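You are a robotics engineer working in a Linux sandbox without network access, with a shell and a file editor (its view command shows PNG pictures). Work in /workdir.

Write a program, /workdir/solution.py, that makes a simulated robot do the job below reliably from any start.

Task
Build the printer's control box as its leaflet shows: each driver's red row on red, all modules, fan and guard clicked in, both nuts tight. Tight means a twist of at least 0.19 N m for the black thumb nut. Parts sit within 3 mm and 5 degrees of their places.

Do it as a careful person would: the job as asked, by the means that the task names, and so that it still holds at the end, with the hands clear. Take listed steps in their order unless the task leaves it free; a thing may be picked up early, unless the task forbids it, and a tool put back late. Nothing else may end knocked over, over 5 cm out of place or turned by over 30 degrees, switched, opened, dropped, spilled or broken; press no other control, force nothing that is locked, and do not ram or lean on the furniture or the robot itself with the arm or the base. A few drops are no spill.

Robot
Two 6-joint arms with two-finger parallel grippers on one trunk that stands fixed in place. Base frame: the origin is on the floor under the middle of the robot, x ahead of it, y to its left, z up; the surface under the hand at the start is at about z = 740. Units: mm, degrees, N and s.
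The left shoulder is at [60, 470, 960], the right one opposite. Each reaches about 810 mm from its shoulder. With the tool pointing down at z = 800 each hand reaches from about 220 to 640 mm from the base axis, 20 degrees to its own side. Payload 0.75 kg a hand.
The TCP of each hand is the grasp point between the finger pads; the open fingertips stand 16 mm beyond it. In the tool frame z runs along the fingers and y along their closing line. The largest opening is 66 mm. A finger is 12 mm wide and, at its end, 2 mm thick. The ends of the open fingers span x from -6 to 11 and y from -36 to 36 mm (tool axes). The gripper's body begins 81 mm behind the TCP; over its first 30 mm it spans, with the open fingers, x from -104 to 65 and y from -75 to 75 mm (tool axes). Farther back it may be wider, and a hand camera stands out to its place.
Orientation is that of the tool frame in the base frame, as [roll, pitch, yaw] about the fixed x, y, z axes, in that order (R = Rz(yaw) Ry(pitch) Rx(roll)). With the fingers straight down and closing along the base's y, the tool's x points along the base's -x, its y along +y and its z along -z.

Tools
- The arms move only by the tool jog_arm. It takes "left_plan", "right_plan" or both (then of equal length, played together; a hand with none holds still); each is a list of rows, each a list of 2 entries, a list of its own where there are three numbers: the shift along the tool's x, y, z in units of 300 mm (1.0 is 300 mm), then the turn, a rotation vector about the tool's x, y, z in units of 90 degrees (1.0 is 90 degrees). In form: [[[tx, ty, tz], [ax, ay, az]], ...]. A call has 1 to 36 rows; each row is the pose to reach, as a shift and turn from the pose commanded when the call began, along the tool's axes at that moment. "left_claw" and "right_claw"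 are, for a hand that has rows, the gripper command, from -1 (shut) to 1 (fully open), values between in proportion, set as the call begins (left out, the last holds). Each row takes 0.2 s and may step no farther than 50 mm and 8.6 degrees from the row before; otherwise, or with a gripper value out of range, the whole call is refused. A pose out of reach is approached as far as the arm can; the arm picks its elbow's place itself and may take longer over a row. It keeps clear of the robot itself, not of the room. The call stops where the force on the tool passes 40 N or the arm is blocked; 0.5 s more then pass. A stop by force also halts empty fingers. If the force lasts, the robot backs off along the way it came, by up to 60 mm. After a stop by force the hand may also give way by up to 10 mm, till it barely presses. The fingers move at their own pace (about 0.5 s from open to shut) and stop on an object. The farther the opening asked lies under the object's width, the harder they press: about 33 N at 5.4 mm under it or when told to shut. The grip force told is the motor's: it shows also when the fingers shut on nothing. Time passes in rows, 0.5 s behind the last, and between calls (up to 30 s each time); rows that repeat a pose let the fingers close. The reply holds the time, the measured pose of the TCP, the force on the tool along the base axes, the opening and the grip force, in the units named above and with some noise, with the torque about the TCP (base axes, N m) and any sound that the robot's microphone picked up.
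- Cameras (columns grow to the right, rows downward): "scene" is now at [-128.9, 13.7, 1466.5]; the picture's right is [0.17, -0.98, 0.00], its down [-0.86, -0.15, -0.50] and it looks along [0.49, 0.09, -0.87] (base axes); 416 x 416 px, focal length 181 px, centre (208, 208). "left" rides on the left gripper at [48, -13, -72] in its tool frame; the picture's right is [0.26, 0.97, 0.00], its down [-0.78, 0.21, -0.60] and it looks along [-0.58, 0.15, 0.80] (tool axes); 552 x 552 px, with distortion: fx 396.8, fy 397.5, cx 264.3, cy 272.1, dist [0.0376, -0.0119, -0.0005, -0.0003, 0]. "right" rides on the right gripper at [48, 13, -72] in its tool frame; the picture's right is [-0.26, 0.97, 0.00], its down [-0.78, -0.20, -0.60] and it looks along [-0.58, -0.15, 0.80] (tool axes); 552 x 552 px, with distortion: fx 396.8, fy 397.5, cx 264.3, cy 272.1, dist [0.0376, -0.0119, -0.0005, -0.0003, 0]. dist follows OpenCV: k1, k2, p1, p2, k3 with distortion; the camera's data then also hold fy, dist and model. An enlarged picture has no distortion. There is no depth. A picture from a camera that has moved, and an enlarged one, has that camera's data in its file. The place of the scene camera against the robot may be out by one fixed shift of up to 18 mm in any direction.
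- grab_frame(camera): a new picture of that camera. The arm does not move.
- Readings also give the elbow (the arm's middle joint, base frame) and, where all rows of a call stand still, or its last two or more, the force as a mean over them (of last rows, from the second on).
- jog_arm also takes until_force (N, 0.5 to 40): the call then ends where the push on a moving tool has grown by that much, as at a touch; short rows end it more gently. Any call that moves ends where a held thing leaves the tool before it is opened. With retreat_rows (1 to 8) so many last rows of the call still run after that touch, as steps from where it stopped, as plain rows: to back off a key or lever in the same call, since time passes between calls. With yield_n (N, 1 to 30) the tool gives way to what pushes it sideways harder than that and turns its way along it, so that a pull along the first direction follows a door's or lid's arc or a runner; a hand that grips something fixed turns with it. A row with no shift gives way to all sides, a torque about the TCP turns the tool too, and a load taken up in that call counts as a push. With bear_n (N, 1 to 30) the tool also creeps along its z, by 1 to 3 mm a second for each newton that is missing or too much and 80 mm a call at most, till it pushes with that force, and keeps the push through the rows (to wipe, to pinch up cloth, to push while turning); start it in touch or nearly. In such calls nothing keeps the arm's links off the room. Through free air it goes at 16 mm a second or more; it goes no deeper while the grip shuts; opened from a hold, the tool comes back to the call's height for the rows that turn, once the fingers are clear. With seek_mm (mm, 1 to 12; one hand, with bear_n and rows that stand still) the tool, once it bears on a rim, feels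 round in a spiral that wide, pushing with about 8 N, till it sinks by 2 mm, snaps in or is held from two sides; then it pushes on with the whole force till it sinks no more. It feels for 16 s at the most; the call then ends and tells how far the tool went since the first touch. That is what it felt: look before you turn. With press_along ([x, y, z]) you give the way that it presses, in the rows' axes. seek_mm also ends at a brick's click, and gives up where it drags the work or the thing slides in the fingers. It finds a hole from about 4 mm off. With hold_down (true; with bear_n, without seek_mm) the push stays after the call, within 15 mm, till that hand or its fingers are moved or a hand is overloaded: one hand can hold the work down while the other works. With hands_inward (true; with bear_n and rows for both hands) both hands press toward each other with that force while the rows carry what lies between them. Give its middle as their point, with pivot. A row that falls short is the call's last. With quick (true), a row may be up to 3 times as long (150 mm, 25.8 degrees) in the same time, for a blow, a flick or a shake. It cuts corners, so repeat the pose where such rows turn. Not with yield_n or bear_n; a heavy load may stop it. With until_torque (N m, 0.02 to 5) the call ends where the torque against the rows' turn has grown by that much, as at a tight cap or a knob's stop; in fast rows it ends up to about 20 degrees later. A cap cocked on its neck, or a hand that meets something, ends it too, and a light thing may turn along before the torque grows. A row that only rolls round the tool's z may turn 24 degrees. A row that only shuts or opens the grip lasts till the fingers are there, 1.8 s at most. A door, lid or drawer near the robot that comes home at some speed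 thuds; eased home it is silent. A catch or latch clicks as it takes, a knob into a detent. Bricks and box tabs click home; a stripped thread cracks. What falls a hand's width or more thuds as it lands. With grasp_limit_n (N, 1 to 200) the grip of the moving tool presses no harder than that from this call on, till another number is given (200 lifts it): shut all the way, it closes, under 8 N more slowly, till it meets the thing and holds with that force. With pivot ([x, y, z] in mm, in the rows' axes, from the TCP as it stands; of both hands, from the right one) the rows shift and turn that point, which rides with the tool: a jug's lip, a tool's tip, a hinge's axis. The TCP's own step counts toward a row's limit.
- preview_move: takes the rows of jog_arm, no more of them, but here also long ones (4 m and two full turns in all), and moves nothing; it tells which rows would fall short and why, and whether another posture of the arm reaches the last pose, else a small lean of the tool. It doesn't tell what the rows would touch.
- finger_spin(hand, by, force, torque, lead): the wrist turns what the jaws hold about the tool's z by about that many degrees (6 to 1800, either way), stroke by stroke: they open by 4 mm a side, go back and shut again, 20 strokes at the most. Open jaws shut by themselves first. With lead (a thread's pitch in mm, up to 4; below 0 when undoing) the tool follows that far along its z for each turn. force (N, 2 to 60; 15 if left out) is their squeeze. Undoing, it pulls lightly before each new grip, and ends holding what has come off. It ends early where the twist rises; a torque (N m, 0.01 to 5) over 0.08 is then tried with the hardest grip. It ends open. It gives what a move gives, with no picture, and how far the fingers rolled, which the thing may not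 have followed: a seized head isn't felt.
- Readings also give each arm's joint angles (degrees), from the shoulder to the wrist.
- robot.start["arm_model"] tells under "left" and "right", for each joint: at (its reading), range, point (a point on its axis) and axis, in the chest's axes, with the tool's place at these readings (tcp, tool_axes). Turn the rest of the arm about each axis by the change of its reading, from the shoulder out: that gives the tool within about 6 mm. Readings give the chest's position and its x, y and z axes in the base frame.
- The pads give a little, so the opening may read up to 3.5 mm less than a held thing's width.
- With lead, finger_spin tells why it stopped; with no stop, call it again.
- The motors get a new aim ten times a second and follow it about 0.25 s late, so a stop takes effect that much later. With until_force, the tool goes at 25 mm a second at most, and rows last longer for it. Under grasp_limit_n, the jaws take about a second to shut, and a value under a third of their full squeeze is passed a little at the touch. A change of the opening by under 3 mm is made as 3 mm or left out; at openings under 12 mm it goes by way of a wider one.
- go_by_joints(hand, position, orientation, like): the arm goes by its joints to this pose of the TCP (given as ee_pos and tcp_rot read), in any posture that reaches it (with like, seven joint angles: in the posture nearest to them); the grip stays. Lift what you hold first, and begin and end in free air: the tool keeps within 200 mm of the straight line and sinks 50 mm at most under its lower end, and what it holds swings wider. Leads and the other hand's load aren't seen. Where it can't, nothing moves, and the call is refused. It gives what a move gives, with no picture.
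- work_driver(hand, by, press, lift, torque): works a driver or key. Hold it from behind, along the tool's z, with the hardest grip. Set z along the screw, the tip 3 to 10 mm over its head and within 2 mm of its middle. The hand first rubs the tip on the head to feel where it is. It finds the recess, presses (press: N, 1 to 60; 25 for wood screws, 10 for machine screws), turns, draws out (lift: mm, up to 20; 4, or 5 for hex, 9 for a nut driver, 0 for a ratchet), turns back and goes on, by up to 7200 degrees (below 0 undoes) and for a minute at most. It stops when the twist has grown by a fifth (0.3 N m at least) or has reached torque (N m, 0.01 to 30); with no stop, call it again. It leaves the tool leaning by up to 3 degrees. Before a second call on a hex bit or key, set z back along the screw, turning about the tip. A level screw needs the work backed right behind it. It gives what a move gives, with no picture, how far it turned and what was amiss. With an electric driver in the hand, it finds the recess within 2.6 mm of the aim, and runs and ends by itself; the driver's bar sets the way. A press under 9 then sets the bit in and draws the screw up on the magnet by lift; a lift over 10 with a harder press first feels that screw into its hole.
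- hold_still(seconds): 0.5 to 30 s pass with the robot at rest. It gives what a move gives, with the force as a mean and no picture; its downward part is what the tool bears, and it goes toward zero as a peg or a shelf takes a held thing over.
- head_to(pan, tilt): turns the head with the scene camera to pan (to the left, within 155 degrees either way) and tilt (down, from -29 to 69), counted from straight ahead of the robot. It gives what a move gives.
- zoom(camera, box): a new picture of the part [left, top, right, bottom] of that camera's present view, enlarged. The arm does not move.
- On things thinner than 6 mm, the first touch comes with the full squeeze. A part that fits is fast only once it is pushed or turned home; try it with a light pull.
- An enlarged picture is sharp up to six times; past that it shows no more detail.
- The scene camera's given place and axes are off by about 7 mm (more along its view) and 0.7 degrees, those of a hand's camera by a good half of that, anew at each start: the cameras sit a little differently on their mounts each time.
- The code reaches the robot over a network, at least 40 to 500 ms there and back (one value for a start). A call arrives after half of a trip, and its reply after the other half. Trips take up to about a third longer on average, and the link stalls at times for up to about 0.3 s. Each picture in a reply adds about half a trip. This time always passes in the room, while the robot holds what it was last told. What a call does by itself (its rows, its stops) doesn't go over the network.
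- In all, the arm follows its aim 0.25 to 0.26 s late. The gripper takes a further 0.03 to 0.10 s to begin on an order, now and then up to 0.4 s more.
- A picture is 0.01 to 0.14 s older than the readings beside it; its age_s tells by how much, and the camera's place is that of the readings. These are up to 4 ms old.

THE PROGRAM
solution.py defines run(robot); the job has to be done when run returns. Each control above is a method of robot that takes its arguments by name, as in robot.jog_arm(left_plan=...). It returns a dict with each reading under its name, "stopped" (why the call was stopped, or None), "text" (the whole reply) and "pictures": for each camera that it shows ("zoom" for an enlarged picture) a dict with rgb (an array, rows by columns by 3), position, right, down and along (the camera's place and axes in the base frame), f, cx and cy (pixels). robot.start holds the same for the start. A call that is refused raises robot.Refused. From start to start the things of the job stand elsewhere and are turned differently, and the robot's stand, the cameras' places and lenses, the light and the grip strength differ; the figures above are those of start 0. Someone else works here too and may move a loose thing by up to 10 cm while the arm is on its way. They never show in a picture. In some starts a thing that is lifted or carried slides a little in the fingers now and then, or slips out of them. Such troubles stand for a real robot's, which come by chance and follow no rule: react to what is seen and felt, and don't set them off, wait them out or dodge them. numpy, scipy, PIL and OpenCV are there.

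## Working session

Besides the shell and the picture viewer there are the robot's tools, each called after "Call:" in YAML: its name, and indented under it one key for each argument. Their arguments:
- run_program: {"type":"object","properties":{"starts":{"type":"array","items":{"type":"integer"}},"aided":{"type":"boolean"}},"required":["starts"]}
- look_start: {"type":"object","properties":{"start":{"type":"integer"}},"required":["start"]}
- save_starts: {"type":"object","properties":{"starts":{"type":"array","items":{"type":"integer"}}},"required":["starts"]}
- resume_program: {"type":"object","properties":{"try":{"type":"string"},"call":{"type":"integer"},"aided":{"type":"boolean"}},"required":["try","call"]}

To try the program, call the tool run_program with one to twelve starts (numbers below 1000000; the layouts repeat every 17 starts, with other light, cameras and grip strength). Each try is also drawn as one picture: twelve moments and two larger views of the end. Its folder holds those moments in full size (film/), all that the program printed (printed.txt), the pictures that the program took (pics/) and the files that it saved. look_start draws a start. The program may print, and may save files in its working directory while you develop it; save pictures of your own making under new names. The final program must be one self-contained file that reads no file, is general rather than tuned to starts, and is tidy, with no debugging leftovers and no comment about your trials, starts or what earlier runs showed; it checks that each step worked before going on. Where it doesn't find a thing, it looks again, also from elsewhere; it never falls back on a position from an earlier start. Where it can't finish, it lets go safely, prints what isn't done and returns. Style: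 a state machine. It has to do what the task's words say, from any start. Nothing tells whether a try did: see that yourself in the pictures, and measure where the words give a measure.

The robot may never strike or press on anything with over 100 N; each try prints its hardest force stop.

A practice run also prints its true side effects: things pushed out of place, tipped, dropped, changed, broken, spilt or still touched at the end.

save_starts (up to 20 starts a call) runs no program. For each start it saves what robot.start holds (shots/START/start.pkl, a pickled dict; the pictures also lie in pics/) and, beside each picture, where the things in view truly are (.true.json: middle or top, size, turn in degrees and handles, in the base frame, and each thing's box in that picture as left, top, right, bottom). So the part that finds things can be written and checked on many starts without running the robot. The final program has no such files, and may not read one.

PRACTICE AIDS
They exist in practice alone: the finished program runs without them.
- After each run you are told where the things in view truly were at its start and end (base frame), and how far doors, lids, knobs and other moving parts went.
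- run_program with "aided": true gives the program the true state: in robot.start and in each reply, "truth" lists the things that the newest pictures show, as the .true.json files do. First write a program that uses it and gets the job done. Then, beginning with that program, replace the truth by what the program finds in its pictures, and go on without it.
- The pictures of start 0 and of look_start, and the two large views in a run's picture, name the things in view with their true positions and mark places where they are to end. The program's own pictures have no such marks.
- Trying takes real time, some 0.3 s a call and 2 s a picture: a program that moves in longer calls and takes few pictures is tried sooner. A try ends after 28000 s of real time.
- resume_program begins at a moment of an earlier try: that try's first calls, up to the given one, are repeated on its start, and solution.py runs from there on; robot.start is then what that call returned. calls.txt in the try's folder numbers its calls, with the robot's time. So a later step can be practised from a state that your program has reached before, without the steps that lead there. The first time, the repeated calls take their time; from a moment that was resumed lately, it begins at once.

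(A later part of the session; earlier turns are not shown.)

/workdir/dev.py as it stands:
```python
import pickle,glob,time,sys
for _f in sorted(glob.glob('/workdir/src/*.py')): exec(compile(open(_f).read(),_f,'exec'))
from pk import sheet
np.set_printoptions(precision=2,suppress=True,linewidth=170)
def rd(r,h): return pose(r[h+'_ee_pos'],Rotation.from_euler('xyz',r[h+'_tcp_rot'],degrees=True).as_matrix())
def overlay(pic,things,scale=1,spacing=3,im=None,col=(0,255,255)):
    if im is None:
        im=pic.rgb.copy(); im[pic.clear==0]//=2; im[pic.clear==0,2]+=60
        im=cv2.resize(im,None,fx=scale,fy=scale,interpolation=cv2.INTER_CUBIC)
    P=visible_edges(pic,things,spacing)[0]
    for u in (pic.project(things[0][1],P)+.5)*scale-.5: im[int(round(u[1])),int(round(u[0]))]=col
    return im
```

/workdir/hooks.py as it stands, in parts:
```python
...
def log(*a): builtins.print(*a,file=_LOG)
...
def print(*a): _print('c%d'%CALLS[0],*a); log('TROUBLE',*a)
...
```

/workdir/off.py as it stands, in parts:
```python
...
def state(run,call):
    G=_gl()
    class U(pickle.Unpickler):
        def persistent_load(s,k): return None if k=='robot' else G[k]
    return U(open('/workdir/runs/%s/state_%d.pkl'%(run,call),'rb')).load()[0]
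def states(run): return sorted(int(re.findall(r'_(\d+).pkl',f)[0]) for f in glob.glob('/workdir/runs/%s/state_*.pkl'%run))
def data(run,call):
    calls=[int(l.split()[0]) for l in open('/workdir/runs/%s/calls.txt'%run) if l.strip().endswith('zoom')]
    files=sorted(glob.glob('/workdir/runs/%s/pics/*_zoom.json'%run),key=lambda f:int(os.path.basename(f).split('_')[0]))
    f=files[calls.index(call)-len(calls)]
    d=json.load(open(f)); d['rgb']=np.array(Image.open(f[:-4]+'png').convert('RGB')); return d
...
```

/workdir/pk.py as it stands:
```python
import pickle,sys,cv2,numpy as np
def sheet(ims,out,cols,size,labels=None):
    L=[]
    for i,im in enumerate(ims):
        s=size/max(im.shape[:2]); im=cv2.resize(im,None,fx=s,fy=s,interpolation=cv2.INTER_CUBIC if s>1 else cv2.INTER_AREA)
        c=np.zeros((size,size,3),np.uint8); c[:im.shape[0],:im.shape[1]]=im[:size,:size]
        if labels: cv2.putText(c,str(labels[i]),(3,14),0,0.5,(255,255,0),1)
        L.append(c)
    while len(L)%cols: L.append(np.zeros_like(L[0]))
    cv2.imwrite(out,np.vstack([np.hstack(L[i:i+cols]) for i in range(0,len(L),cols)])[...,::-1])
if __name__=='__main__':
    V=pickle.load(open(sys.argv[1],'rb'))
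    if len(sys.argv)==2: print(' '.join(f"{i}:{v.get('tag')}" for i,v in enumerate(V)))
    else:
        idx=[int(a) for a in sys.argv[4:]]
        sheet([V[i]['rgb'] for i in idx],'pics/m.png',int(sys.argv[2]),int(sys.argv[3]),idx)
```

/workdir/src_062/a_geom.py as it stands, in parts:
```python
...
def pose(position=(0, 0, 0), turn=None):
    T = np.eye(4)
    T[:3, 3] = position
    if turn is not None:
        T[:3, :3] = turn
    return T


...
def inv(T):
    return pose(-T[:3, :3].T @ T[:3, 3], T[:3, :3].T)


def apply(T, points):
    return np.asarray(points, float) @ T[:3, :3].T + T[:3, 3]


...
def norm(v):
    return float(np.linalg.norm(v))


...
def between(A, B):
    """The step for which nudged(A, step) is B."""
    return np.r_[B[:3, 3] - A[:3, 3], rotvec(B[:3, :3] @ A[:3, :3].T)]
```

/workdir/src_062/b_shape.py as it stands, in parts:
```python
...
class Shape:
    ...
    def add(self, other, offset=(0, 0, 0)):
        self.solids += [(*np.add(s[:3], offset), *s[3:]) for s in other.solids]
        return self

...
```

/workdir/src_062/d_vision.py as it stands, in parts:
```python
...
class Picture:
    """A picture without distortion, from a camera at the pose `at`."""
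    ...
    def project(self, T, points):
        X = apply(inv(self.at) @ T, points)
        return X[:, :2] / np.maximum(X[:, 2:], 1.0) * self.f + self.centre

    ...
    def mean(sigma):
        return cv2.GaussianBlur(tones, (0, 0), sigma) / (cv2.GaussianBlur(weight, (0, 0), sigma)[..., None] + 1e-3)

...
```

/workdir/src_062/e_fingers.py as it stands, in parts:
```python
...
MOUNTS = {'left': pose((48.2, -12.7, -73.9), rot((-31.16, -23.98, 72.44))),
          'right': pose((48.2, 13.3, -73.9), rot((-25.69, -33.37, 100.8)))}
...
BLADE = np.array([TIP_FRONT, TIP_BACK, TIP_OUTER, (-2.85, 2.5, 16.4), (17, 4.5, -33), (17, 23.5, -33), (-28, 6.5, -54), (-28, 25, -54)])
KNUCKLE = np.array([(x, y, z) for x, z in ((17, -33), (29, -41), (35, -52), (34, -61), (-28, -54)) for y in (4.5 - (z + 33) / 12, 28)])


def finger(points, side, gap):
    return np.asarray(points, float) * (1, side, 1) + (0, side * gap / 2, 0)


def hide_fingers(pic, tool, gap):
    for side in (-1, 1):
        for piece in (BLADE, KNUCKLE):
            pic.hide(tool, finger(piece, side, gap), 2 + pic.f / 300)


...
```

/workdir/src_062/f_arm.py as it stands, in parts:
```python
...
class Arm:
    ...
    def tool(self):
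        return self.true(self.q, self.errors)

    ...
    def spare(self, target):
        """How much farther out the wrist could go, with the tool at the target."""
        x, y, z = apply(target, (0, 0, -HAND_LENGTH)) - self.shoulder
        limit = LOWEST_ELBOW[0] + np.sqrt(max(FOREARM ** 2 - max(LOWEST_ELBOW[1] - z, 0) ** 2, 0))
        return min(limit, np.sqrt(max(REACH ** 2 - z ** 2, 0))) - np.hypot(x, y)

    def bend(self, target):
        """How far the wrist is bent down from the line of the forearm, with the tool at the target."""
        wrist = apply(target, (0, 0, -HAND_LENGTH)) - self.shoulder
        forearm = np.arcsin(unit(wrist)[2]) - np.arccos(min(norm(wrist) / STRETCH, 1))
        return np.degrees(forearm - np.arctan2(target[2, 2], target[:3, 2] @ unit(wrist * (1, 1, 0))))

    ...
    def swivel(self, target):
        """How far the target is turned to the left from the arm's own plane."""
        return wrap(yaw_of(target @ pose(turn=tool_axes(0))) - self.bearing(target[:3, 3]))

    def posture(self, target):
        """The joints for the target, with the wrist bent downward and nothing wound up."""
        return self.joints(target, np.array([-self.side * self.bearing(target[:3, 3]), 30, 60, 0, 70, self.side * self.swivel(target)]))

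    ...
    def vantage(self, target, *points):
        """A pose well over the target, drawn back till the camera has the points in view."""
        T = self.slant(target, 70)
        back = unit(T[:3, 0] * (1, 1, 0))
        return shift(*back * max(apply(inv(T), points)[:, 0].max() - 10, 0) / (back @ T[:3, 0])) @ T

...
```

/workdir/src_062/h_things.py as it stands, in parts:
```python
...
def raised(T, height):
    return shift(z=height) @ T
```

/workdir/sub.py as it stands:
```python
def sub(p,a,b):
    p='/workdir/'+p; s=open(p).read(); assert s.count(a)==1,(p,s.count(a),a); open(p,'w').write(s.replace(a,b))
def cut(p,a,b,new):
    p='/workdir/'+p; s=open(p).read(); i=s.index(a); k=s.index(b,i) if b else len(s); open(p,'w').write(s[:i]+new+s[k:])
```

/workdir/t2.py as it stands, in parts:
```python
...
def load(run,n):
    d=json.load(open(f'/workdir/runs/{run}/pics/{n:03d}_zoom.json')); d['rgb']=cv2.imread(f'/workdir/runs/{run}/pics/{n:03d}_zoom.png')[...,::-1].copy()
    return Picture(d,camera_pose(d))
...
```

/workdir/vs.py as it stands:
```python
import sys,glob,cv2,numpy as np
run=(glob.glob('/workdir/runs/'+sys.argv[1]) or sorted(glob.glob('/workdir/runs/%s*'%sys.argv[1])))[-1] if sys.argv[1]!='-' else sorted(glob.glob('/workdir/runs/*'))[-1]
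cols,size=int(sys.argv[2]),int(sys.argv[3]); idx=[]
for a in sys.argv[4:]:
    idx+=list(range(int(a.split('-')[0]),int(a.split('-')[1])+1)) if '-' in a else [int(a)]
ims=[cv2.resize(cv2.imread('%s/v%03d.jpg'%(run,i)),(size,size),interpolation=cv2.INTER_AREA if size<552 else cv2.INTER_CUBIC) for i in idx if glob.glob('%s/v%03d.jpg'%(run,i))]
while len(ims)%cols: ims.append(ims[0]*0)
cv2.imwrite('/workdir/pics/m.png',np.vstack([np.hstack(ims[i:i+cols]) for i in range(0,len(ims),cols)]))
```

View /workdir/pics/m.png

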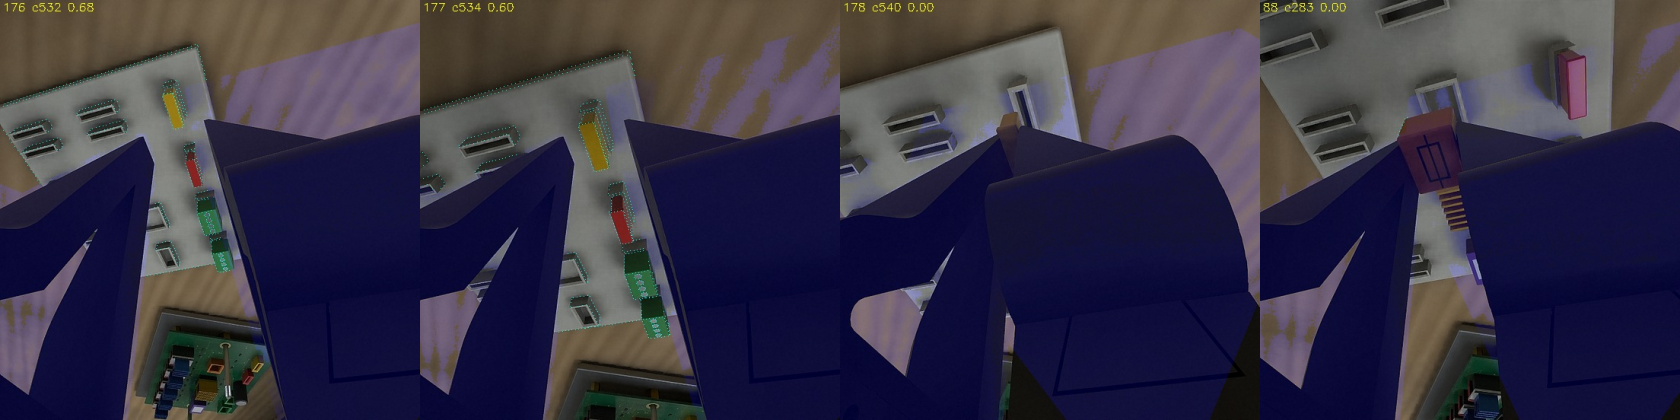

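```bash
cd /workdir; ./L 062_start113 | awk '/-- choose right terminal/{p=1} p' | grep -v "^==" | cut -c1-230 | head -14; ./L 062_start113 | grep -A12 "^-- grasp right sleeve" | cut -c1-230; python - <<'E'
import pickle
s=pickle.load(open('/workdir/shots/0/start.pkl','rb')); print(s['arm_model']['right']['range'])
E
```

```text
-- choose right terminal block @1214s
-- approach left sleeve r tilt 54 stage 
 c465 r move err [-1.22 -11.49 -10.52 -3.13 2.22 -1.8] F[-8 -4 5] gap 26.9/0
 v156 c466 look doubt 20 share 0.63 moved [-6.42 -3.27 0.65 0.03 0.4 -0.86] 0.7s
-- choose left sleeve @1224s
-- approach left sleeve r tilt 48 stage 
 <467 jog_arm> right hand out of reach, approached as far as the arm can: row 4 (row 4: the arm can't take that pose from this posture; short by 7.0 mm and 2.0 degrees)
 c467 r move err [-18.24 -27.22 -11.38 0.3 -2.64 -0.99] F[-8 -7 4] gap 26.9/0
 v157 c468 look doubt 20 share 0.65 moved [1.15 0.34 0.38 0.13 0.42 0.13] 0.6s
 <469 jog_arm> right hand out of reach, approached as far as the arm can: row 3 (row 3: the arm can't take that pose from this posture; short by 9.0 mm and 2.0 degrees)
 c469 r move err [-98.68 -85.4 41.12 0.4 -2.72 -1.39] F[-7 -5 6] gap 26.9/0
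 v158 c470 look doubt 3 share 0.63 moved [0 -0.84 0.83 0.01 0.45 -0.32] 0.0s
-- grasp left sleeve 
 c471 r slide [99.75 90.73 -52.2] F[-19 -12 5] gap 26.9/0
-- grasp right sleeve 
 c544 r slide [1.68 7.09 -11.4] F[-21 -13 2] gap 27.5/0
 c545 r slide [-0.91 1.87 -14.39] F[-21 -13 3] gap 27.5/0
 c546 r slide [1.14 2.42 -8.72] F[-21 -13 3] gap 27.5/0
 c547 r rest F[-12 -7 -1] gap 11.8/30
 c548 r move err [1.91 1.08 3.9 0.15 0.23 0.31] F[26 15 -4] gap 11.8/29
 v181 c549 look_in_hand doubt 2 share 0.91 moved [-1.31 0.07 1.13 -0.15 0.14 0.17] 0.6s
-- carry right sleeve 
 <551 jog_arm> right hand out of reach, approached as far as the arm can: row 7 (row 7: joint 6 at its end (1 is at the shoulder); short by 6.0 mm and 4.0 degrees)
 c551 r move err [62.5 2.85 -11.64 -2.03 -26.44 -36.02] F[0 -1 -8] gap 11.8/30
 <552 jog_arm> right hand out of reach, approached as far as the arm can: row 1 (row 1: joint 6 at its end (1 is at the shoulder); short by 12.0 mm and 1.0 degrees)
 c552 r move err [0.03 -1.13 -40.28 1.33 -0.57 -1.28] F[-0 -0 -8] gap 11.8/30
TROUBLE right sleeve: it found no way there; nothing moved
[[-175.0, 175.0], [-104.0, 70.0], [0.0, 0.0], [2.0, 178.0], [-175.0, 175.0], [-105.0, 126.0], [-175.0, 175.0]]
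```

```bash
cd /workdir; python - <<'E'
from off import *
run='062_start113'
for c in states(run):
    if 460<c<490 or 535<c<562:
        j=state(run,c); a=j.right
        print(c,j._next,j.part.name,a.q.round(0),'spare %.0f bend %.0f swivel %.0f'%(a.spare(a.tool),a.bend(a.tool),a.swivel(a.tool)),a.tool[:3,3].round(0))
        if j._next=='approach':
            T=j.part.pose@j.grip; print('    grip',a.posture(T).round(0),'spare %.0f bend %.0f swivel %.0f'%(a.spare(T),a.bend(T),a.swivel(T)),T[:3,3].round(0))
            V=a.vantage(raised(T,20),j.part.pose[:3,3]); print('    vant',a.posture(V).round(0),'spare %.0f bend %.0f swivel %.0f'%(a.spare(V),a.bend(V),a.swivel(V)),V[:3,3].round(0))
E
grep -h "out of reach" runs/062*/log.txt runs/060*/log.txt | cut -c1-200 | sed 's/row [0-9]*//g; s/<[0-9]*//; s/short.*//' | sort | uniq -c
```

```text
464 approach left sleeve [ 68.  45.  63.   3.  64. -25.] spare 53 bend 66 swivel 25 [271.  55. 838.]
    grip [34. 65. 50.  9. 10. -9.] spare 2 bend 12 swivel 2 [671. -62. 785.]
    vant [ 31.  29. 104. -34.  -9.  32.] spare 176 bend -5 swivel 3 [ 554. -160.  875.]
466 approach left sleeve [ 31.  29. 103. -35.  -4.  34.] spare 176 bend -2 swivel 3 [ 553. -171.  865.]
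    grip [34. 65. 46.  2. 19. -2.] spare 2 bend 22 swivel 1 [666. -65. 786.]
    vant [ 32.  32.  93.  15.   6. -15.] spare 139 bend 8 swivel 2 [ 572. -144.  876.]
480 recover left sleeve [  49.   34.   70.  157.  -46. -175.] spare 71 bend 41 swivel 14 [517. -42. 947.]
485 offer left sleeve [  34.   47.   75. -116.  -60.   72.] spare 74 bend 37 swivel 59 [450. -30. 840.]
537 choose left sleeve [   2.  -38.  122.  172.  -95. -175.] spare 355 bend 93 swivel 4 [ 236. -491. 1068.]
538 approach right sleeve [   2.  -38.  122.  172.  -95. -175.] spare 355 bend 93 swivel 4 [ 236. -491. 1068.]
    grip [31. 66. 38.  3. 45. -3.] spare 1 bend 47 swivel 3 [ 650. -109.  783.]
    vant [30. 42. 66.  4. 40. -6.] spare 61 bend 42 swivel 4 [ 607. -152.  873.]
553 recover right sleeve [  53.   10.  113.  146.  -27. -175.] spare 220 bend 21 swivel 29 [ 391. -113.  926.]
559 offer right sleeve [  42.   14.  105. -146.  -56.   96.] spare 189 bend 49 swivel 55 [ 328. -114.  919.]
      2     jog_arm> right hand out of reach, approached as far as the arm can:  (: joint 4 at its end (1 is at the shoulder); 
      4     jog_arm> right hand out of reach, approached as far as the arm can:  (: joint 4, 6 at its end (1 is at the shoulder); 
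      7     jog_arm> right hand out of reach, approached as far as the arm can:  (: joint 6 at its end (1 is at the shoulder); 
      2     jog_arm> right hand out of reach, approached as far as the arm can:  (: the arm can't take that pose from this posture; 
      1 TROUBLE Giving up: the heater relay is out of reach.
```

```bash
cd /workdir; ./S 062_start110 | grep -E "sleeve|nut" | cut -c1-1500; for r in 105 108 116 113; do ./S 062_start$r | grep -E "sleeve" | grep RETRY | cut -c1-600; done
```

```text
left sleeve r tilt 48 stage  |
left sleeve r tilt 48 stage  | c463 m[-0.4 0.4 -0.5]
left sleeve l tilt 12  | c486 m[-1.0 0.4 -0.7] w[-0.6 0.6 47.8] w[-0.9 -0.1 45.2] => 0.3 [0.4 0.3 -0.0 -0.8 0.5 -0]
right sleeve r tilt 30  | c519 m[0.0 0.1 0.9] w[1.2 -1.1 47.1] w[1.0 -0.5 47.4] RETRY BACK c531 m[-0.1 0.3 0.5] w[1.0 -0.0 47.1] RETRY BACK e[-3.6 1.8 46.6] c542 m[0.1 0.5 1.0] w[1.2 -0.7 46.7] RETRY BACK e[-2.6 1.3 46.7] c553 m[-0.6 0.4 0.2] w[3.3 1.4 47.0] RETRY BACK e[-1.4 3.0 46.4] c564 m[-0.4 0.2 0.6] w[-1.1 -0.4 46.9] RETRY BACK e[-4.3 1.8 46.8] c575 m[0.0 -0.0 1.4] w[2.2 -2.4 46.7] w[2.3 -1.4 47.4] RETRY BACK c587 m[0.5 0.8 1.1] BACK c595 m[-0.5 0.2 -1.1] w[1.8 1.5 47.0] RETRY BACK e[-2.7 3.6 46.5] c606 m[-0.5 0.0 0.1] w[0.3 -1.5 46.7] w[0.2 -0.2 46.9] => 0.5 [-0.1 -0.0 0.0 0.5 -0.3 0.0]
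left nut r tilt 3 stage  | c669 m[-0.6 0.0 -1.3]
left nut l tilt 0  | c692 m[-0.1 -0.0 -0.7] w[1.2 1.3 8.0] RETRY BACK e[6.3 5.0 15.7] c705 m[0.5 -1.5 -0.2] w[-1.7 -0.3 6.5] c718 m[0.7 -2 0.9] c724 m[-0.1 -0.7 -0.0] c735 m[-0.7 -0.3 -0.8] c746 m[0.1 -0.3 0.9] c757 m[-0.0 -1.3 -0.5] c768 m[-0.1 -0.9 -0.2] c779 m[0.6 -0.8 0.9] c790 m[-0.2 -0.6 0.2] <stopped in row 27 (left hand): the torque grew by the amount> c809 m[1.2 -2.8 1.5] c815 m[0.1 -0.7 -0.4] <stopped in row 3 (left hand): the torque grew by the amount > <stopped in row 3 (left hand): the torque grew by the amount > => 0.5 [0.3 -0.1 0.1 0.8 -0.4 -0.4]
right nut r tilt 33 stage  | c850 m[-0.6 0.2 -0.3]
right nut l tilt 0  | c873 m[-0.7 -0.8 -0.0] w[0.2 -0 5.7] c886 m[-0.6 -0.1 0.1] c897 m[-0.0 -0.1 -0.7] c908 m[0.0 -0.2 -0.6] c919 m[0.5 0.5 -0.0] c930 m[-0.6 -0.7 0.4] c941 m[0.5 -1 -0.5] c952 m[0.0 0.7 -0.8] <stopped in row 28 (left hand): the torque grew by the amount> c971 m[0.1 -1.0 1.9] <stopped in row 2 (left hand): the torque grew by the amount > <stopped in row 3 (left hand): the torque grew by the amount > => 0.6 [0.7 -0.6 0.7 1.1 0.2 -0.5]
right sleeve r tilt 24  | c483 m[-0.4 0.3 -0.3] w[-0.1 1.6 50.4] w[-0.8 2.5 50.3] RETRY BACK c493 m[-0.5 -0.4 -0.3] w[0.2 -0.9 46.2] => 0.4 [-0.0 0.0 0.1 0.6 -0.0 0]
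right sleeve r tilt 30  | c503 m[-0.4 0.6 -0.3] w[0.2 1.8 50.0] w[-0.2 3.2 49.9] RETRY BACK c513 m[-0.5 -0.4 -0.0] w[-1.4 1.6 50.1] w[-2.0 3.0 50.3] RETRY BACK c523 m[0.1 -0.1 0.7] w[0.2 -1.1 46.4] => 0.4 [0.0 0.1 0.0 0.4 -0.2 0]
right sleeve r tilt 30  | c495 m[0.3 -0.4 -0.2] w[0.6 -0.2 47.3] RETRY BACK e[-5.5 2.3 46.6] c506 m[-0.1 0.4 0.2] w[1.5 0.1 46.9] RETRY BACK e[-3.7 1.5 46.5] c517 m[-0.2 0.5 0.3] w[0.3 -0.7 47.0] => 0.4 [-0.0 0.0 0.3 0.2 -0.4 -0]
left sleeve l tilt 12  | c515 m[-0.2 0.8 -0.0] w[1.6 0.1 50.2] w[1.9 0.9 49.9] RETRY BACK c525 m[-1.1 -0.2 0.4] w[-1.1 1.0 45.8] => 0.5 [0.4 0.3 0.0 -1.0 0.6 -0]
```

```bash
cd /workdir; ./L 062_start110 | awk '/c519/{p=1} p' | grep -v "^==" | cut -c1-150 | head -42;  ./L 062_start110 | awk '/c606/{p=1} p' | grep -v "^==" | cut -c1-150 | head -18
```

```text
 c519 r slide [-0.63 -0.27 -2.07] proud [0.12 -0.08 49.14] F[1 0 4] gap 12.0/26
 c519 r close_in miss [0.06 0.12 0.96] askew [0.04 -0.1 0.4] proud [0.12 -0.08 49.14] F[1 0 4] gap 12.0/26
-- enter right sleeve 
 c520 r wiggle 3.5 proud [1.24 -1.1 47.1] F[-2 -3 6] gap 12.0/26
 v191 c521 look_in_hand doubt 2 share 0.70 moved [0.22 -0.02 -0.66 0.12 -0.33 -0.14] 0.7s
 c522 r wiggle 3.5 proud [1.04 -0.52 47.46] F[-4 -4 5] gap 12.0/25
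 v192 c523 look_in_hand doubt 2 share 0.68 moved [0.23 -0.02 -0.54 0.14 -0.32 -0.16] 0.4s
-- retry right sleeve 
-- back_off right sleeve 
 c524 r rest proud [0.99 -0.62 47.35] F[2 2 -1] gap 12.0/26
 c525 r move err [-0.75 0.84 -0.45 0.14 0.41 0.18] proud [-0.08 -1.45 67.98] F[-2 -2 -8] gap 12.0/26
-- offer right sleeve 
 c526 r move err [1.65 -1.44 -0.04 0.02 -0.34 -0.35] proud [1.84 11.35 71.99] F[2 3 5] gap 12.0/26
 v193 c527 look_in_hand doubt 2 share 0.68 moved [0.18 0.18 -0.44 -0.04 -0.25 0.04] 0.3s
 c528 r slide [-5.96 1.19 -10.9] proud [-0.2 5.01 60.97] F[3 2 6] gap 12.0/26
 c529 r slide [-2.34 -0.46 -5.9] proud [0.3 2.33 55.56] F[4 3 5] gap 12.0/26
 c530 r slide [-1.11 0.18 -3.68] proud [-0.3 0.66 51.98] F[4 2 4] gap 12.0/26
 c531 r slide [-0.19 -0.33 -1.88] proud [0.34 0.11 49.57] F[3 3 5] gap 12.0/27
 c531 r close_in miss [-0.14 0.33 0.53] askew [-0.16 -0.14 -0.33] proud [0.34 0.11 49.57] F[3 3 5] gap 12.0/27
-- enter right sleeve 
 c532 r wiggle 3.5 proud [1.05 -0.05 47.13] F[-6 -8 4] gap 12.0/25
 v194 c533 look_in_hand doubt 2 share 0.66 moved [0.09 -0.01 0.11 -0 -0.28 0] 0.3s
-- lower right sleeve 
 c534 r slide [-0 -0 -14] proud [-3.65 1.84 46.66] F[-1 -2 17] gap 12.0/26
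-- retry right sleeve 
-- back_off right sleeve 
 c535 r rest proud [-3.6 1.59 46.66] F[-2 -2 -2] gap 12.0/26
 c536 r move err [0.23 0.09 0.41 -0.28 0.13 0.29] proud [-3.55 1.85 68.79] F[-1 -2 -8] gap 12.0/26
-- offer right sleeve 
 c537 r move err [-0.95 0.77 -0.24 0.08 -0.03 -0.08] proud [-0.59 7.65 71.81] F[3 2 5] gap 12.0/26
 v195 c538 look_in_hand doubt 2 share 0.67 moved [0.14 0.19 -0.23 -0.21 -0.1 0.24] 0.4s
 c539 r slide [-3.24 -0.78 -11.03] proud [0.64 4.34 60.87] F[4 2 5] gap 12.0/26
 c540 r slide [-2.82 0.27 -5.8] proud [0.01 2.17 55.88] F[3 3 5] gap 12.0/26
 c541 r slide [-2.01 -0.27 -4] proud [0.22 -0.88 51.29] F[3 2 5] gap 12.0/26
 c542 r slide [0.21 0.14 -1.19] proud [0.59 -1.27 49.07] F[2 2 4] gap 12.0/26
 c542 r close_in miss [0.12 0.5 1.03] askew [-0.33 0.14 -0.07] proud [0.59 -1.27 49.07] F[2 2 4] gap 12.0/26
-- enter right sleeve 
 c543 r wiggle 3.5 proud [1.23 -0.71 46.76] F[2 1 7] gap 12.0/26
 v196 c544 look_in_hand doubt 2 share 0.65 moved [0.05 0.01 0.04 0 -0.17 -0] 0.3s
-- lower right sleeve 
 c545 r slide [-0 -0 -14] proud [-2.62 1.35 46.73] F[-2 -3 17] gap 12.0/26
-- retry right sleeve 
 c606 r slide [-0.72 -0.29 -2.04] proud [-1.19 -1.83 49.92] F[3 4 5] gap 11.7/26
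 c606 r close_in miss [-0.56 0.01 0.17] askew [-0.04 -0.06 0.48] proud [-1.19 -1.83 49.92] F[3 4 5] gap 11.7/26
-- enter right sleeve 
 c607 r wiggle 3.5 proud [0.33 -1.52 46.79] F[-0 -2 5] gap 11.7/26
 v208 c608 look_in_hand doubt 2 share 0.65 moved [0.13 0.02 -0.7 0.02 -0.43 -0.02] 0.7s
 c609 r wiggle 3.5 proud [0.23 -0.24 46.98] F[-1 -1 7] gap 11.7/26
 v209 c610 look_in_hand doubt 2 share 0.62 moved [-0 -0.01 -0.13 0.08 0.07 -0.09] 0.5s
-- lower right sleeve 
 c611 r slide [-0 -0 -14] proud [-2.77 -0.68 36.64] F[1 1 10] gap 11.7/26
 c612 r slide [-0 -0 -14] proud [-2.59 -1.2 19.88] F[4 5 6] gap 11.7/26
 c613 r slide [-0 -0 -14] proud [-2.77 -1.04 6.84] F[3 5 5] gap 11.7/26
 c614 r slide [-0 -0 -6.34] proud [-2.41 -0.96 1.24] F[3 7 6] gap 11.7/26
 v210 c615 look_in_hand doubt 2 share 0.54 moved [0.14 0.04 -0.07 -0 0.05 0] 0.8s
 c616 r slide [-0 -0 -2.5] proud [-2.53 -1.2 -1.9] F[2 6 5] gap 11.7/26
-- release right sleeve 
 c617 r rest proud [-2.62 -1.23 -2.19] F[-0 2 -2] gap 11.7/26
 c618 r claw 27.5 proud [-2.72 -1.12 -1.99] F[-1 1 -2] gap 27.9/0
 c619 r move err [0.64 0.07 0.34 0.09 0.03 -0.32] F[10 11 -6] gap 27.9/0
```

```bash
cd /workdir; ./L 062_start110 | awk '/-- approach right sleeve/{p=1} p' | grep -v "^==" | cut -c1-150 | head -17; ./L 062_start110 | grep -E "c62[0-1] "; ./L 062_start116 | awk '/-- approach right sleeve/{p=1} p' | grep -E " v[0-9]" | cut -c1-150 | head -18; python vs.py 062_start110 3 552 187 189 190
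```

```text
-- approach right sleeve r tilt 30 
 c502 r move err [-1.23 2.09 3.15 -0.16 -0.29 0.24] F[-14 -11 1] gap 27.9/0
 v183 c503 look doubt 20 share 0.70 moved [-1.23 0.49 1.84 0.28 0.12 1.21] 0.5s
 c504 r move err [-3.36 1.45 -0.61 -0.09 0.31 0.45] F[-18 -13 3] gap 27.9/0
 v184 c505 look doubt 3 share 0.69 moved [0.46 0.48 0.97 0.21 0.13 0.04] 0.7s
-- grasp right sleeve 
 c506 r slide [5.5 5.12 -11.2] F[-21 -15 3] gap 27.9/0
 c507 r slide [-0.4 0.8 -13.6] F[-14 -9 4] gap 27.9/0
 c508 r slide [0.63 1.45 -11.58] F[-20 -14 4] gap 27.9/0
 c509 r rest F[15 9 -2] gap 12.0/26
 c510 r move err [1 0.48 2.49 -0.11 -0.17 -0.11] F[-4 -3 -6] gap 12.0/26
 v185 c511 look_in_hand doubt 2 share 0.92 moved [-2.05 -0.13 0.31 -0.01 0.49 0.02] 0.4s
-- carry right sleeve 
 c512 r move err [-2.38 0.04 -2.32 -0.24 0.09 0.48] F[11 10 -2] gap 12.0/26
 v186 c513 look_in_hand doubt 2 share 0.39 moved [-0.61 -0.1 0.73 0.03 0.43 -0.04] 0.4s
 v187 c513 look_in_hand doubt 3 share 0.57 moved [-0.96 -0.62 4.16 0.2 -1.79 -0.43] 0.3s
 v188 c513 look_in_hand doubt 8 share 0.32 moved [8.05 -0.47 -8.94 2.12 1.68 -5.13] 0.6s
 v211 c620 look doubt 6 share 0.59 moved [-0.11 -0.06 1.18 0.17 -0.63 -0.24] 0.4s
 v212 c620 release doubt 2 share 0.53 moved [-0.11 -0.02 0.03 0.53 -0.31 0.01] 0.0s
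 c621 r move err [-2.19 1.6 0.65 0.23 0.31 -0.4] F[-4 3 -8] gap 27.9/0
 v168 c479 look doubt 20 share 0.65 moved [0.91 -0.54 0.9 0.17 0.29 -0.85] 1.4s
 v169 c481 look doubt 3 share 0.66 moved [0.54 0.79 0.11 0.18 0.27 0.19] 0.4s
 v170 c487 look_in_hand doubt 2 share 0.86 moved [-1.39 0.1 1.06 -0.07 0.39 0.09] 0.3s
 v171 c489 look_in_hand doubt 2 share 0.43 moved [-0.32 0.05 0.73 -0.12 0.04 0.15] 0.3s
 v172 c489 look_in_hand doubt 3 share 0.56 moved [-0.68 -0.47 3.73 0.02 -1.27 -0.06] 0.3s
 v173 c489 look_in_hand doubt 8 share 0.30 moved [4.61 0.33 2.24 0.06 1.91 -0.19] 0.4s
 v174 c489 look doubt 10 share 0.56 moved [-0.94 -0.72 1.04 0.13 -0.31 -0.29] 0.3s
 v175 c491 look_in_hand doubt 2 share 0.73 moved [-0.1 -0.05 0.09 -0.04 0.1 0.05] 0.3s
 v176 c497 look_in_hand doubt 2 share 0.61 moved [-0.22 -0.51 0.75 0.14 0.9 -0.16] 0.5s
 v177 c497 look_in_hand doubt 3 share 0.66 moved [-0.35 -0.72 1.93 0.2 0.79 -0.46] 0.4s
 v178 c497 look_in_hand doubt 8 share 0.64 moved [-0.37 -0.73 1.94 0.29 0.3 -0.66] 0.5s
 v179 c502 look_in_hand doubt 2 share 0.69 moved [0.01 -0.15 0.31 0.02 0.27 -0.03] 0.4s
 v180 c508 look_in_hand doubt 2 share 0.68 moved [-0.06 -0.42 0.89 0.07 0.82 -0.09] 0.3s
 v181 c513 look_in_hand doubt 2 share 0.68 moved [0.03 -0.22 0.3 0.08 0.47 -0.09] 0.3s
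 v182 c519 look_in_hand doubt 2 share 0.63 moved [-0.05 -0.47 0.86 0.12 0.91 -0.15] 0.3s
 v183 c524 look_in_hand doubt 2 share 0.41 moved [-0.09 -0.45 0.29 0.08 0.7 -0.1] 0.3s
 v184 c524 look_in_hand doubt 3 share 0.44 moved [-0.65 -0.25 0.44 0.03 0.03 -0.08] 0.3s
 v185 c524 look_in_hand doubt 8 share 0.45 moved [-0.64 -0.25 0.44 0.01 0.23 -0.03] 0.4s
```

View /workdir/pics/m.png

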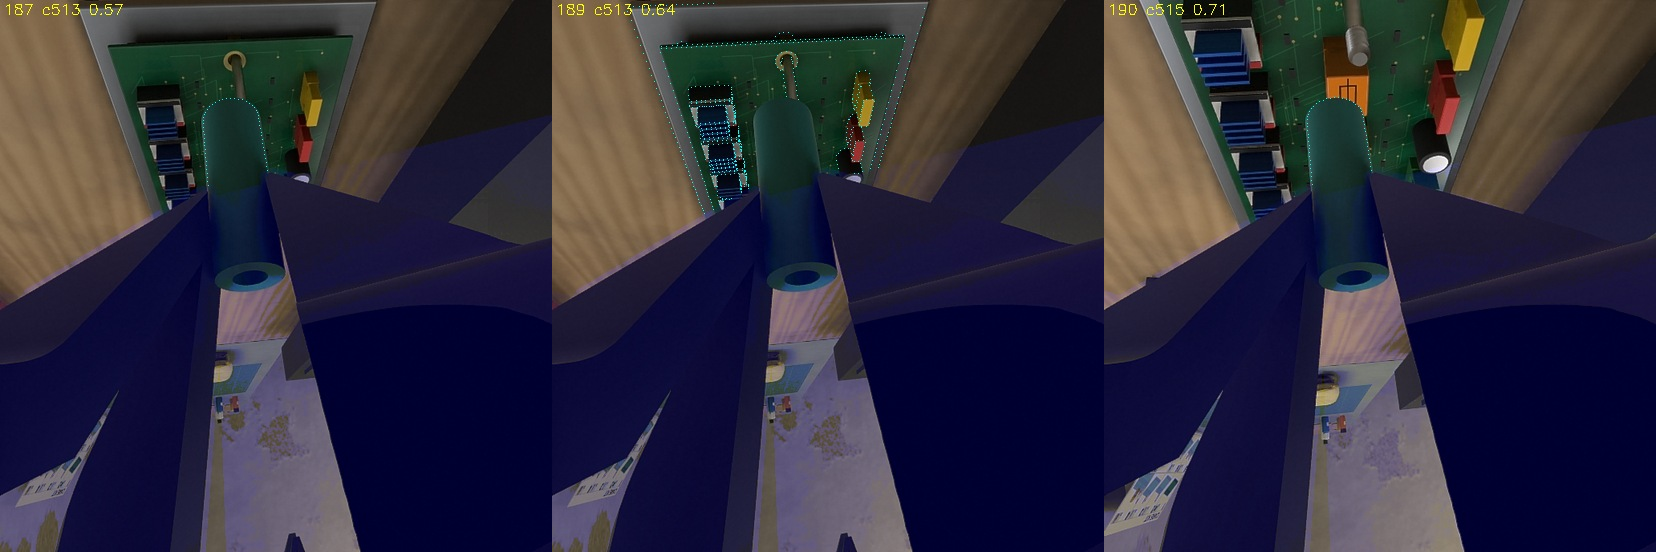

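```bash
cd /workdir; cat > f1.py <<'E'
from off import *
out=[]
for run in sorted(os.listdir('runs')):
    if not run.startswith('062'): continue
    j=state(run,states(run)[0]); gap={}; last=None; seen=set(); rows=[]
    for l in open('runs/%s/log.txt'%run):
        m=re.match(r' c(\d+) ([lr]) .*gap ([\d.]+)/',l)
        if m: last=m[2]; gap[last]=float(m[3])
        m=re.match(r' +v\d+ c(\d+) ',l)
        if m and m[1] not in seen: seen.add(m[1]); rows.append((int(m[1]),last,gap[last]))
    pick={}
    for c,a,g in rows: pick.setdefault((a,int(g//6)),[]).append((c,a,g))
    for k,v in pick.items():
        for c,a,g in v[:1]+v[len(v)//2:][:1]*(len(v)>2):
            arm=j.left if a=='l' else j.right
            d=data(run,c); out.append(dict(run=run,call=c,arm=a,gap=g,mount=arm.mount,data=d))
    print(run,[(between(MOUNTS[a.name],a.mount)).round(1) for a in j.arms])
pickle.dump(out,open('fing.pkl','wb')); print(len(out))
E
python f1.py; python - <<'E'
from dev import *
F=pickle.load(open('fing.pkl','rb'))
ims=[]
for run,a,gs in (('062_start111','r',(4,14,28,43)),('062_start110','r',(4,12,28,66))):
  for g in gs:
    e=min([e for e in F if e['run']==run and e['arm']==a],key=lambda e:abs(e['gap']-g))
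    im=(255*(e['data']['rgb']/255.)**.45).astype(np.uint8); pic=Picture(e['data'],e['mount'])
    for side in(-1,1):
        for P,col in((BLADE,(0,255,255)),(KNUCKLE,(255,0,0))):
            cv2.polylines(im,[cv2.convexHull(np.clip(pic.project(np.eye(4),finger(P,side,e['gap'])),-2e4,2e4).astype(np.int32))],True,col,1)
    ims.append(cv2.resize(im,(450,450),interpolation=cv2.INTER_AREA))
cv2.imwrite('pics/m.png',np.vstack([np.hstack(ims[:4]),np.hstack(ims[4:])])[...,::-1])
E
```

```text
062_start103 [array([ 3.3,  3.5, -6.3,  0.5, -0. , -0.1]), array([-3.1, -1.1, -2.1,  0.2,  0.1, -0.3])]
062_start104 [array([-1.2,  0.9,  4. ,  0.1, -0.1, -0.1]), array([ 0.6, -0.5,  2.8,  0.4, -0.3,  0.4])]
062_start105 [array([ 0.4, -0.8, -1.2,  0.2, -0.1, -0.4]), array([-0. ,  2.6,  3. ,  0.2,  0.1,  0.1])]
062_start108 [array([-3. , -3.6, 10.1,  0.1,  0.3, -0.1]), array([-4.5, -0.7,  2.6, -0.2,  0.3,  0.5])]
062_start109 [array([ 3.1, -0.6, -1.4, -0.1, -0.1,  0.4]), array([ 0.1, -2.6,  3.7, -0.1,  0.1, -0. ])]
062_start110 [array([-1.1, -0.1,  2.5, -0.2, -0.2,  0. ]), array([-8.1,  1.6, 10.8,  0.3, -0. , -0.1])]
062_start111 [array([-0.3,  1.7,  4.7,  0. , -0.1,  0.1]), array([-7.3,  5.3, -0.6,  0.4,  0. ,  0.1])]
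062_start112 [array([-2.7, -2.2,  5.4,  0.2, -0.1,  0.1]), array([ 2.2, -3. ,  1.3, -0.2, -0. ,  0.1])]Traceback (most recent call last):
  File "/workdir/f1.py", line 16, in <module>
    d=data(run,c); out.append(dict(run=run,call=c,arm=a,gap=g,mount=arm.mount,data=d))
  File "/workdir/off.py", line 18, in data
    f=files[calls.index(call)-len(calls)]
            ~~~~~~~~~~~^^^^^^
ValueError: 507 is not in list
Traceback (most recent call last):
  File "<stdin>", line 2, in <module>
FileNotFoundError: [Errno 2] No such file or directory: 'fing.pkl'
```

View /workdir/pics/m.png

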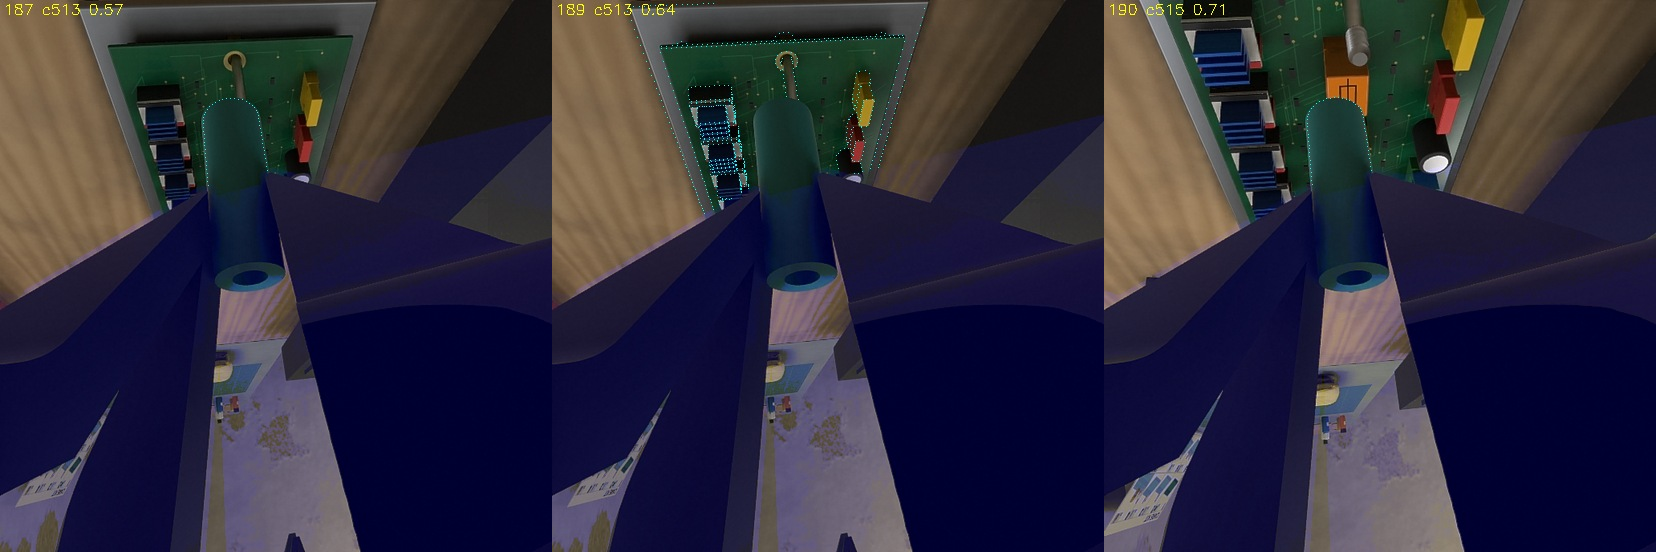

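```bash
cd /workdir; sed -i "s/    if not run.startswith('062'): continue/    if not run.startswith('062') or '113' in run: continue/" f1.py; python f1.py | tail -4; cat > f2.py <<'E'
from dev import *
F=pickle.load(open('fing.pkl','rb'))
ims=[]
for run,a,gs in (('062_start111','r',(4,14,28,43)),('062_start110','r',(4,12,28,66))):
  for g in gs:
    e=min([e for e in F if e['run']==run and e['arm']==a],key=lambda e:abs(e['gap']-g))
    im=(255*(e['data']['rgb']/255.)**.45).astype(np.uint8); pic=Picture(e['data'],e['mount'])
    hide_fingers(pic,np.eye(4),e['gap'])
    cs,_=cv2.findContours(pic.clear,cv2.RETR_LIST,cv2.CHAIN_APPROX_NONE); cv2.drawContours(im,cs,-1,(255,0,0),1)
    ims.append(cv2.resize(im,(420,420),interpolation=cv2.INTER_AREA))
cv2.imwrite('pics/m.png',np.vstack([np.hstack(ims[:4]),np.hstack(ims[4:])])[...,::-1])
E
python f2.py
```

```text
062_start114 [array([ 0.5,  1. , -2.1, -0.3,  0.2,  0. ]), array([ 2.4, -1.3,  0.4,  0.1,  0. ,  0.6])]
062_start115 [array([-1.5,  3.4, -0. , -0.1, -0.1, -0. ]), array([-6.2, -3.5,  8.3, -0.3,  0. ,  0. ])]
062_start116 [array([ 0.9,  1.2, -2. ,  0.3, -0.1, -0. ]), array([-3.3,  6.5,  3.7, -0.3, -0. , -0.2])]
345
```

View /workdir/pics/m.png

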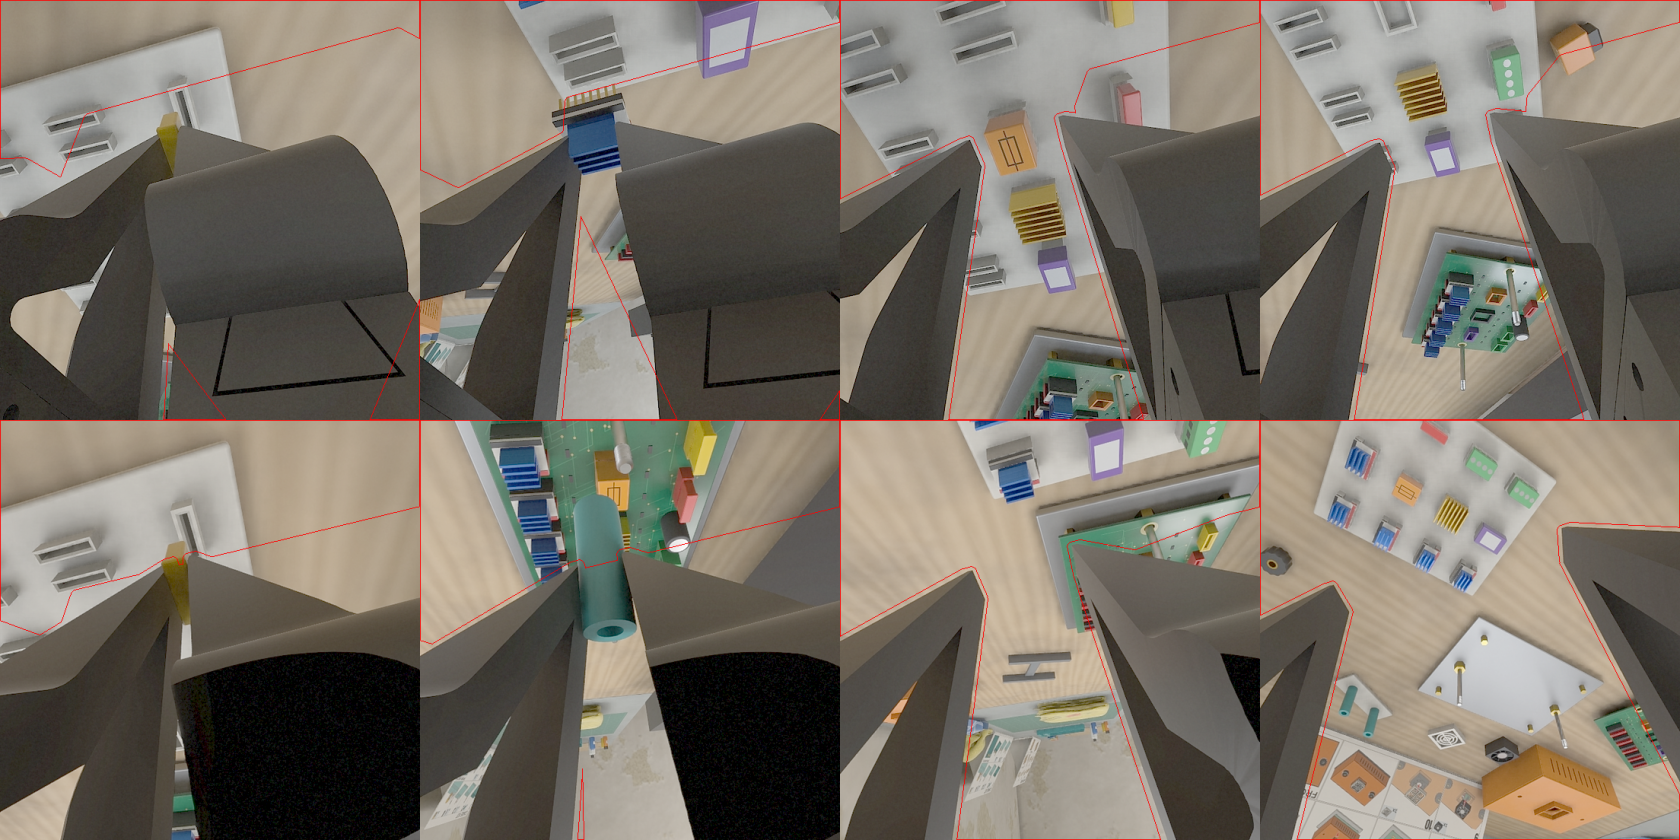

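```bash
cd /workdir; cat > f3.py <<'E'
from dev import *
F=[e for e in pickle.load(open('fing.pkl','rb')) if e['gap']<50]
K=3
for e in F:
    rgb=cv2.resize(e['data']['rgb'],(184,184),interpolation=cv2.INTER_AREA).astype('f4')+4
    tone=rgb.mean(2); ch=np.log(rgb/tone[...,None])
    pic=Picture(e['data'],e['mount']); m=np.zeros((184,184),np.uint8)
    for side in(-1,1): cv2.fillConvexPoly(m,cv2.convexHull((np.clip(pic.project(np.eye(4),finger(BLADE,side,e['gap'])),-2e4,2e4)/K).astype(np.int32)),1)
    ref=np.median(ch[(m>0)&(tone<70)],axis=0)
    p=np.exp(-(np.linalg.norm(ch-ref,axis=2)/0.22)**2*(tone>22))/(1+np.exp((tone-85)/8))
    e['w']=((p-0.5)*(m==0)).astype('f4'); e['M']=inv(e['mount']); e['f']=pic.f; e['c']=pic.centre
def build(v):
    xz=v[:10].reshape(5,2)
    return np.array([(x,y,z) for x,z in list(xz)+[(-28,-54)] for y in (v[10]-(z+33)*v[11]/100,v[12]+(z+33)*v[13]/100)])
def score(v,each=False):
    P=build(v); out=[]
    for e in F:
        m=np.zeros((184,184),np.uint8)
        for side in(-1,1):
            X=apply(e['M'],finger(P,side,e['gap'])); u=X[:,:2]/np.maximum(X[:,2:],1)*e['f']+e['c']
            cv2.fillConvexPoly(m,cv2.convexHull((np.clip((u+.5)/K-.5,-2e3,2e3)*8).astype(np.int32)),1,shift=3)
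        out.append(cv2.mean(e['w'],m)[0]*cv2.countNonZero(m))
    return out if each else np.mean(out)
v=np.array([17,-33,24,-41,29,-47,31,-54,30,-61,5,8,24,0.]); s=score(v); print(len(F),s)
rng=np.random.default_rng(0); t0=time.time(); sig=1.5; n=0
while time.time()-t0<200:
    w=v+rng.normal(size=14)*sig*(rng.random(14)<.25)*np.r_[np.ones(11),4,1,4]; t=score(w); n+=1
    if t>s: v,s=w,t
    sig=1.5*(1-(time.time()-t0)/220)
print(n,s,v.round(1).tolist())
E
python f3.py
```

```text
244 464.22266672649346
8489 549.8611519213339 [12.6, -30.0, 22.6, -41.8, 21.8, -46.3, 26.7, -48.6, 18.2, -77.8, 5.2, 12.2, 26.1, -0.8]
```

```bash
cd /workdir; python - <<'E'
from sub import *
cut('src/e_fingers.py','KNUCKLE = ','\n\n\ndef finger(','KNUCKLE = np.array([(x, y, z) for x, z in ((13, -30), (23, -42), (27, -49), (22, -66), (-28, -54)) for y in (5 - (z + 33) / 8.5, 26.5)])')
E
sed -i "s/('062_start110','r',(4,12,28,66))/('062_start110','r',(4,12,28,66)),('062_start108','l',(12,15,24,46))/; s/np.hstack(ims\[4:\])/np.hstack(ims[4:8]),np.hstack(ims[8:])/; s/(420,420)/(380,380)/" f2.py; python f2.py
```

```text
(no output)
```

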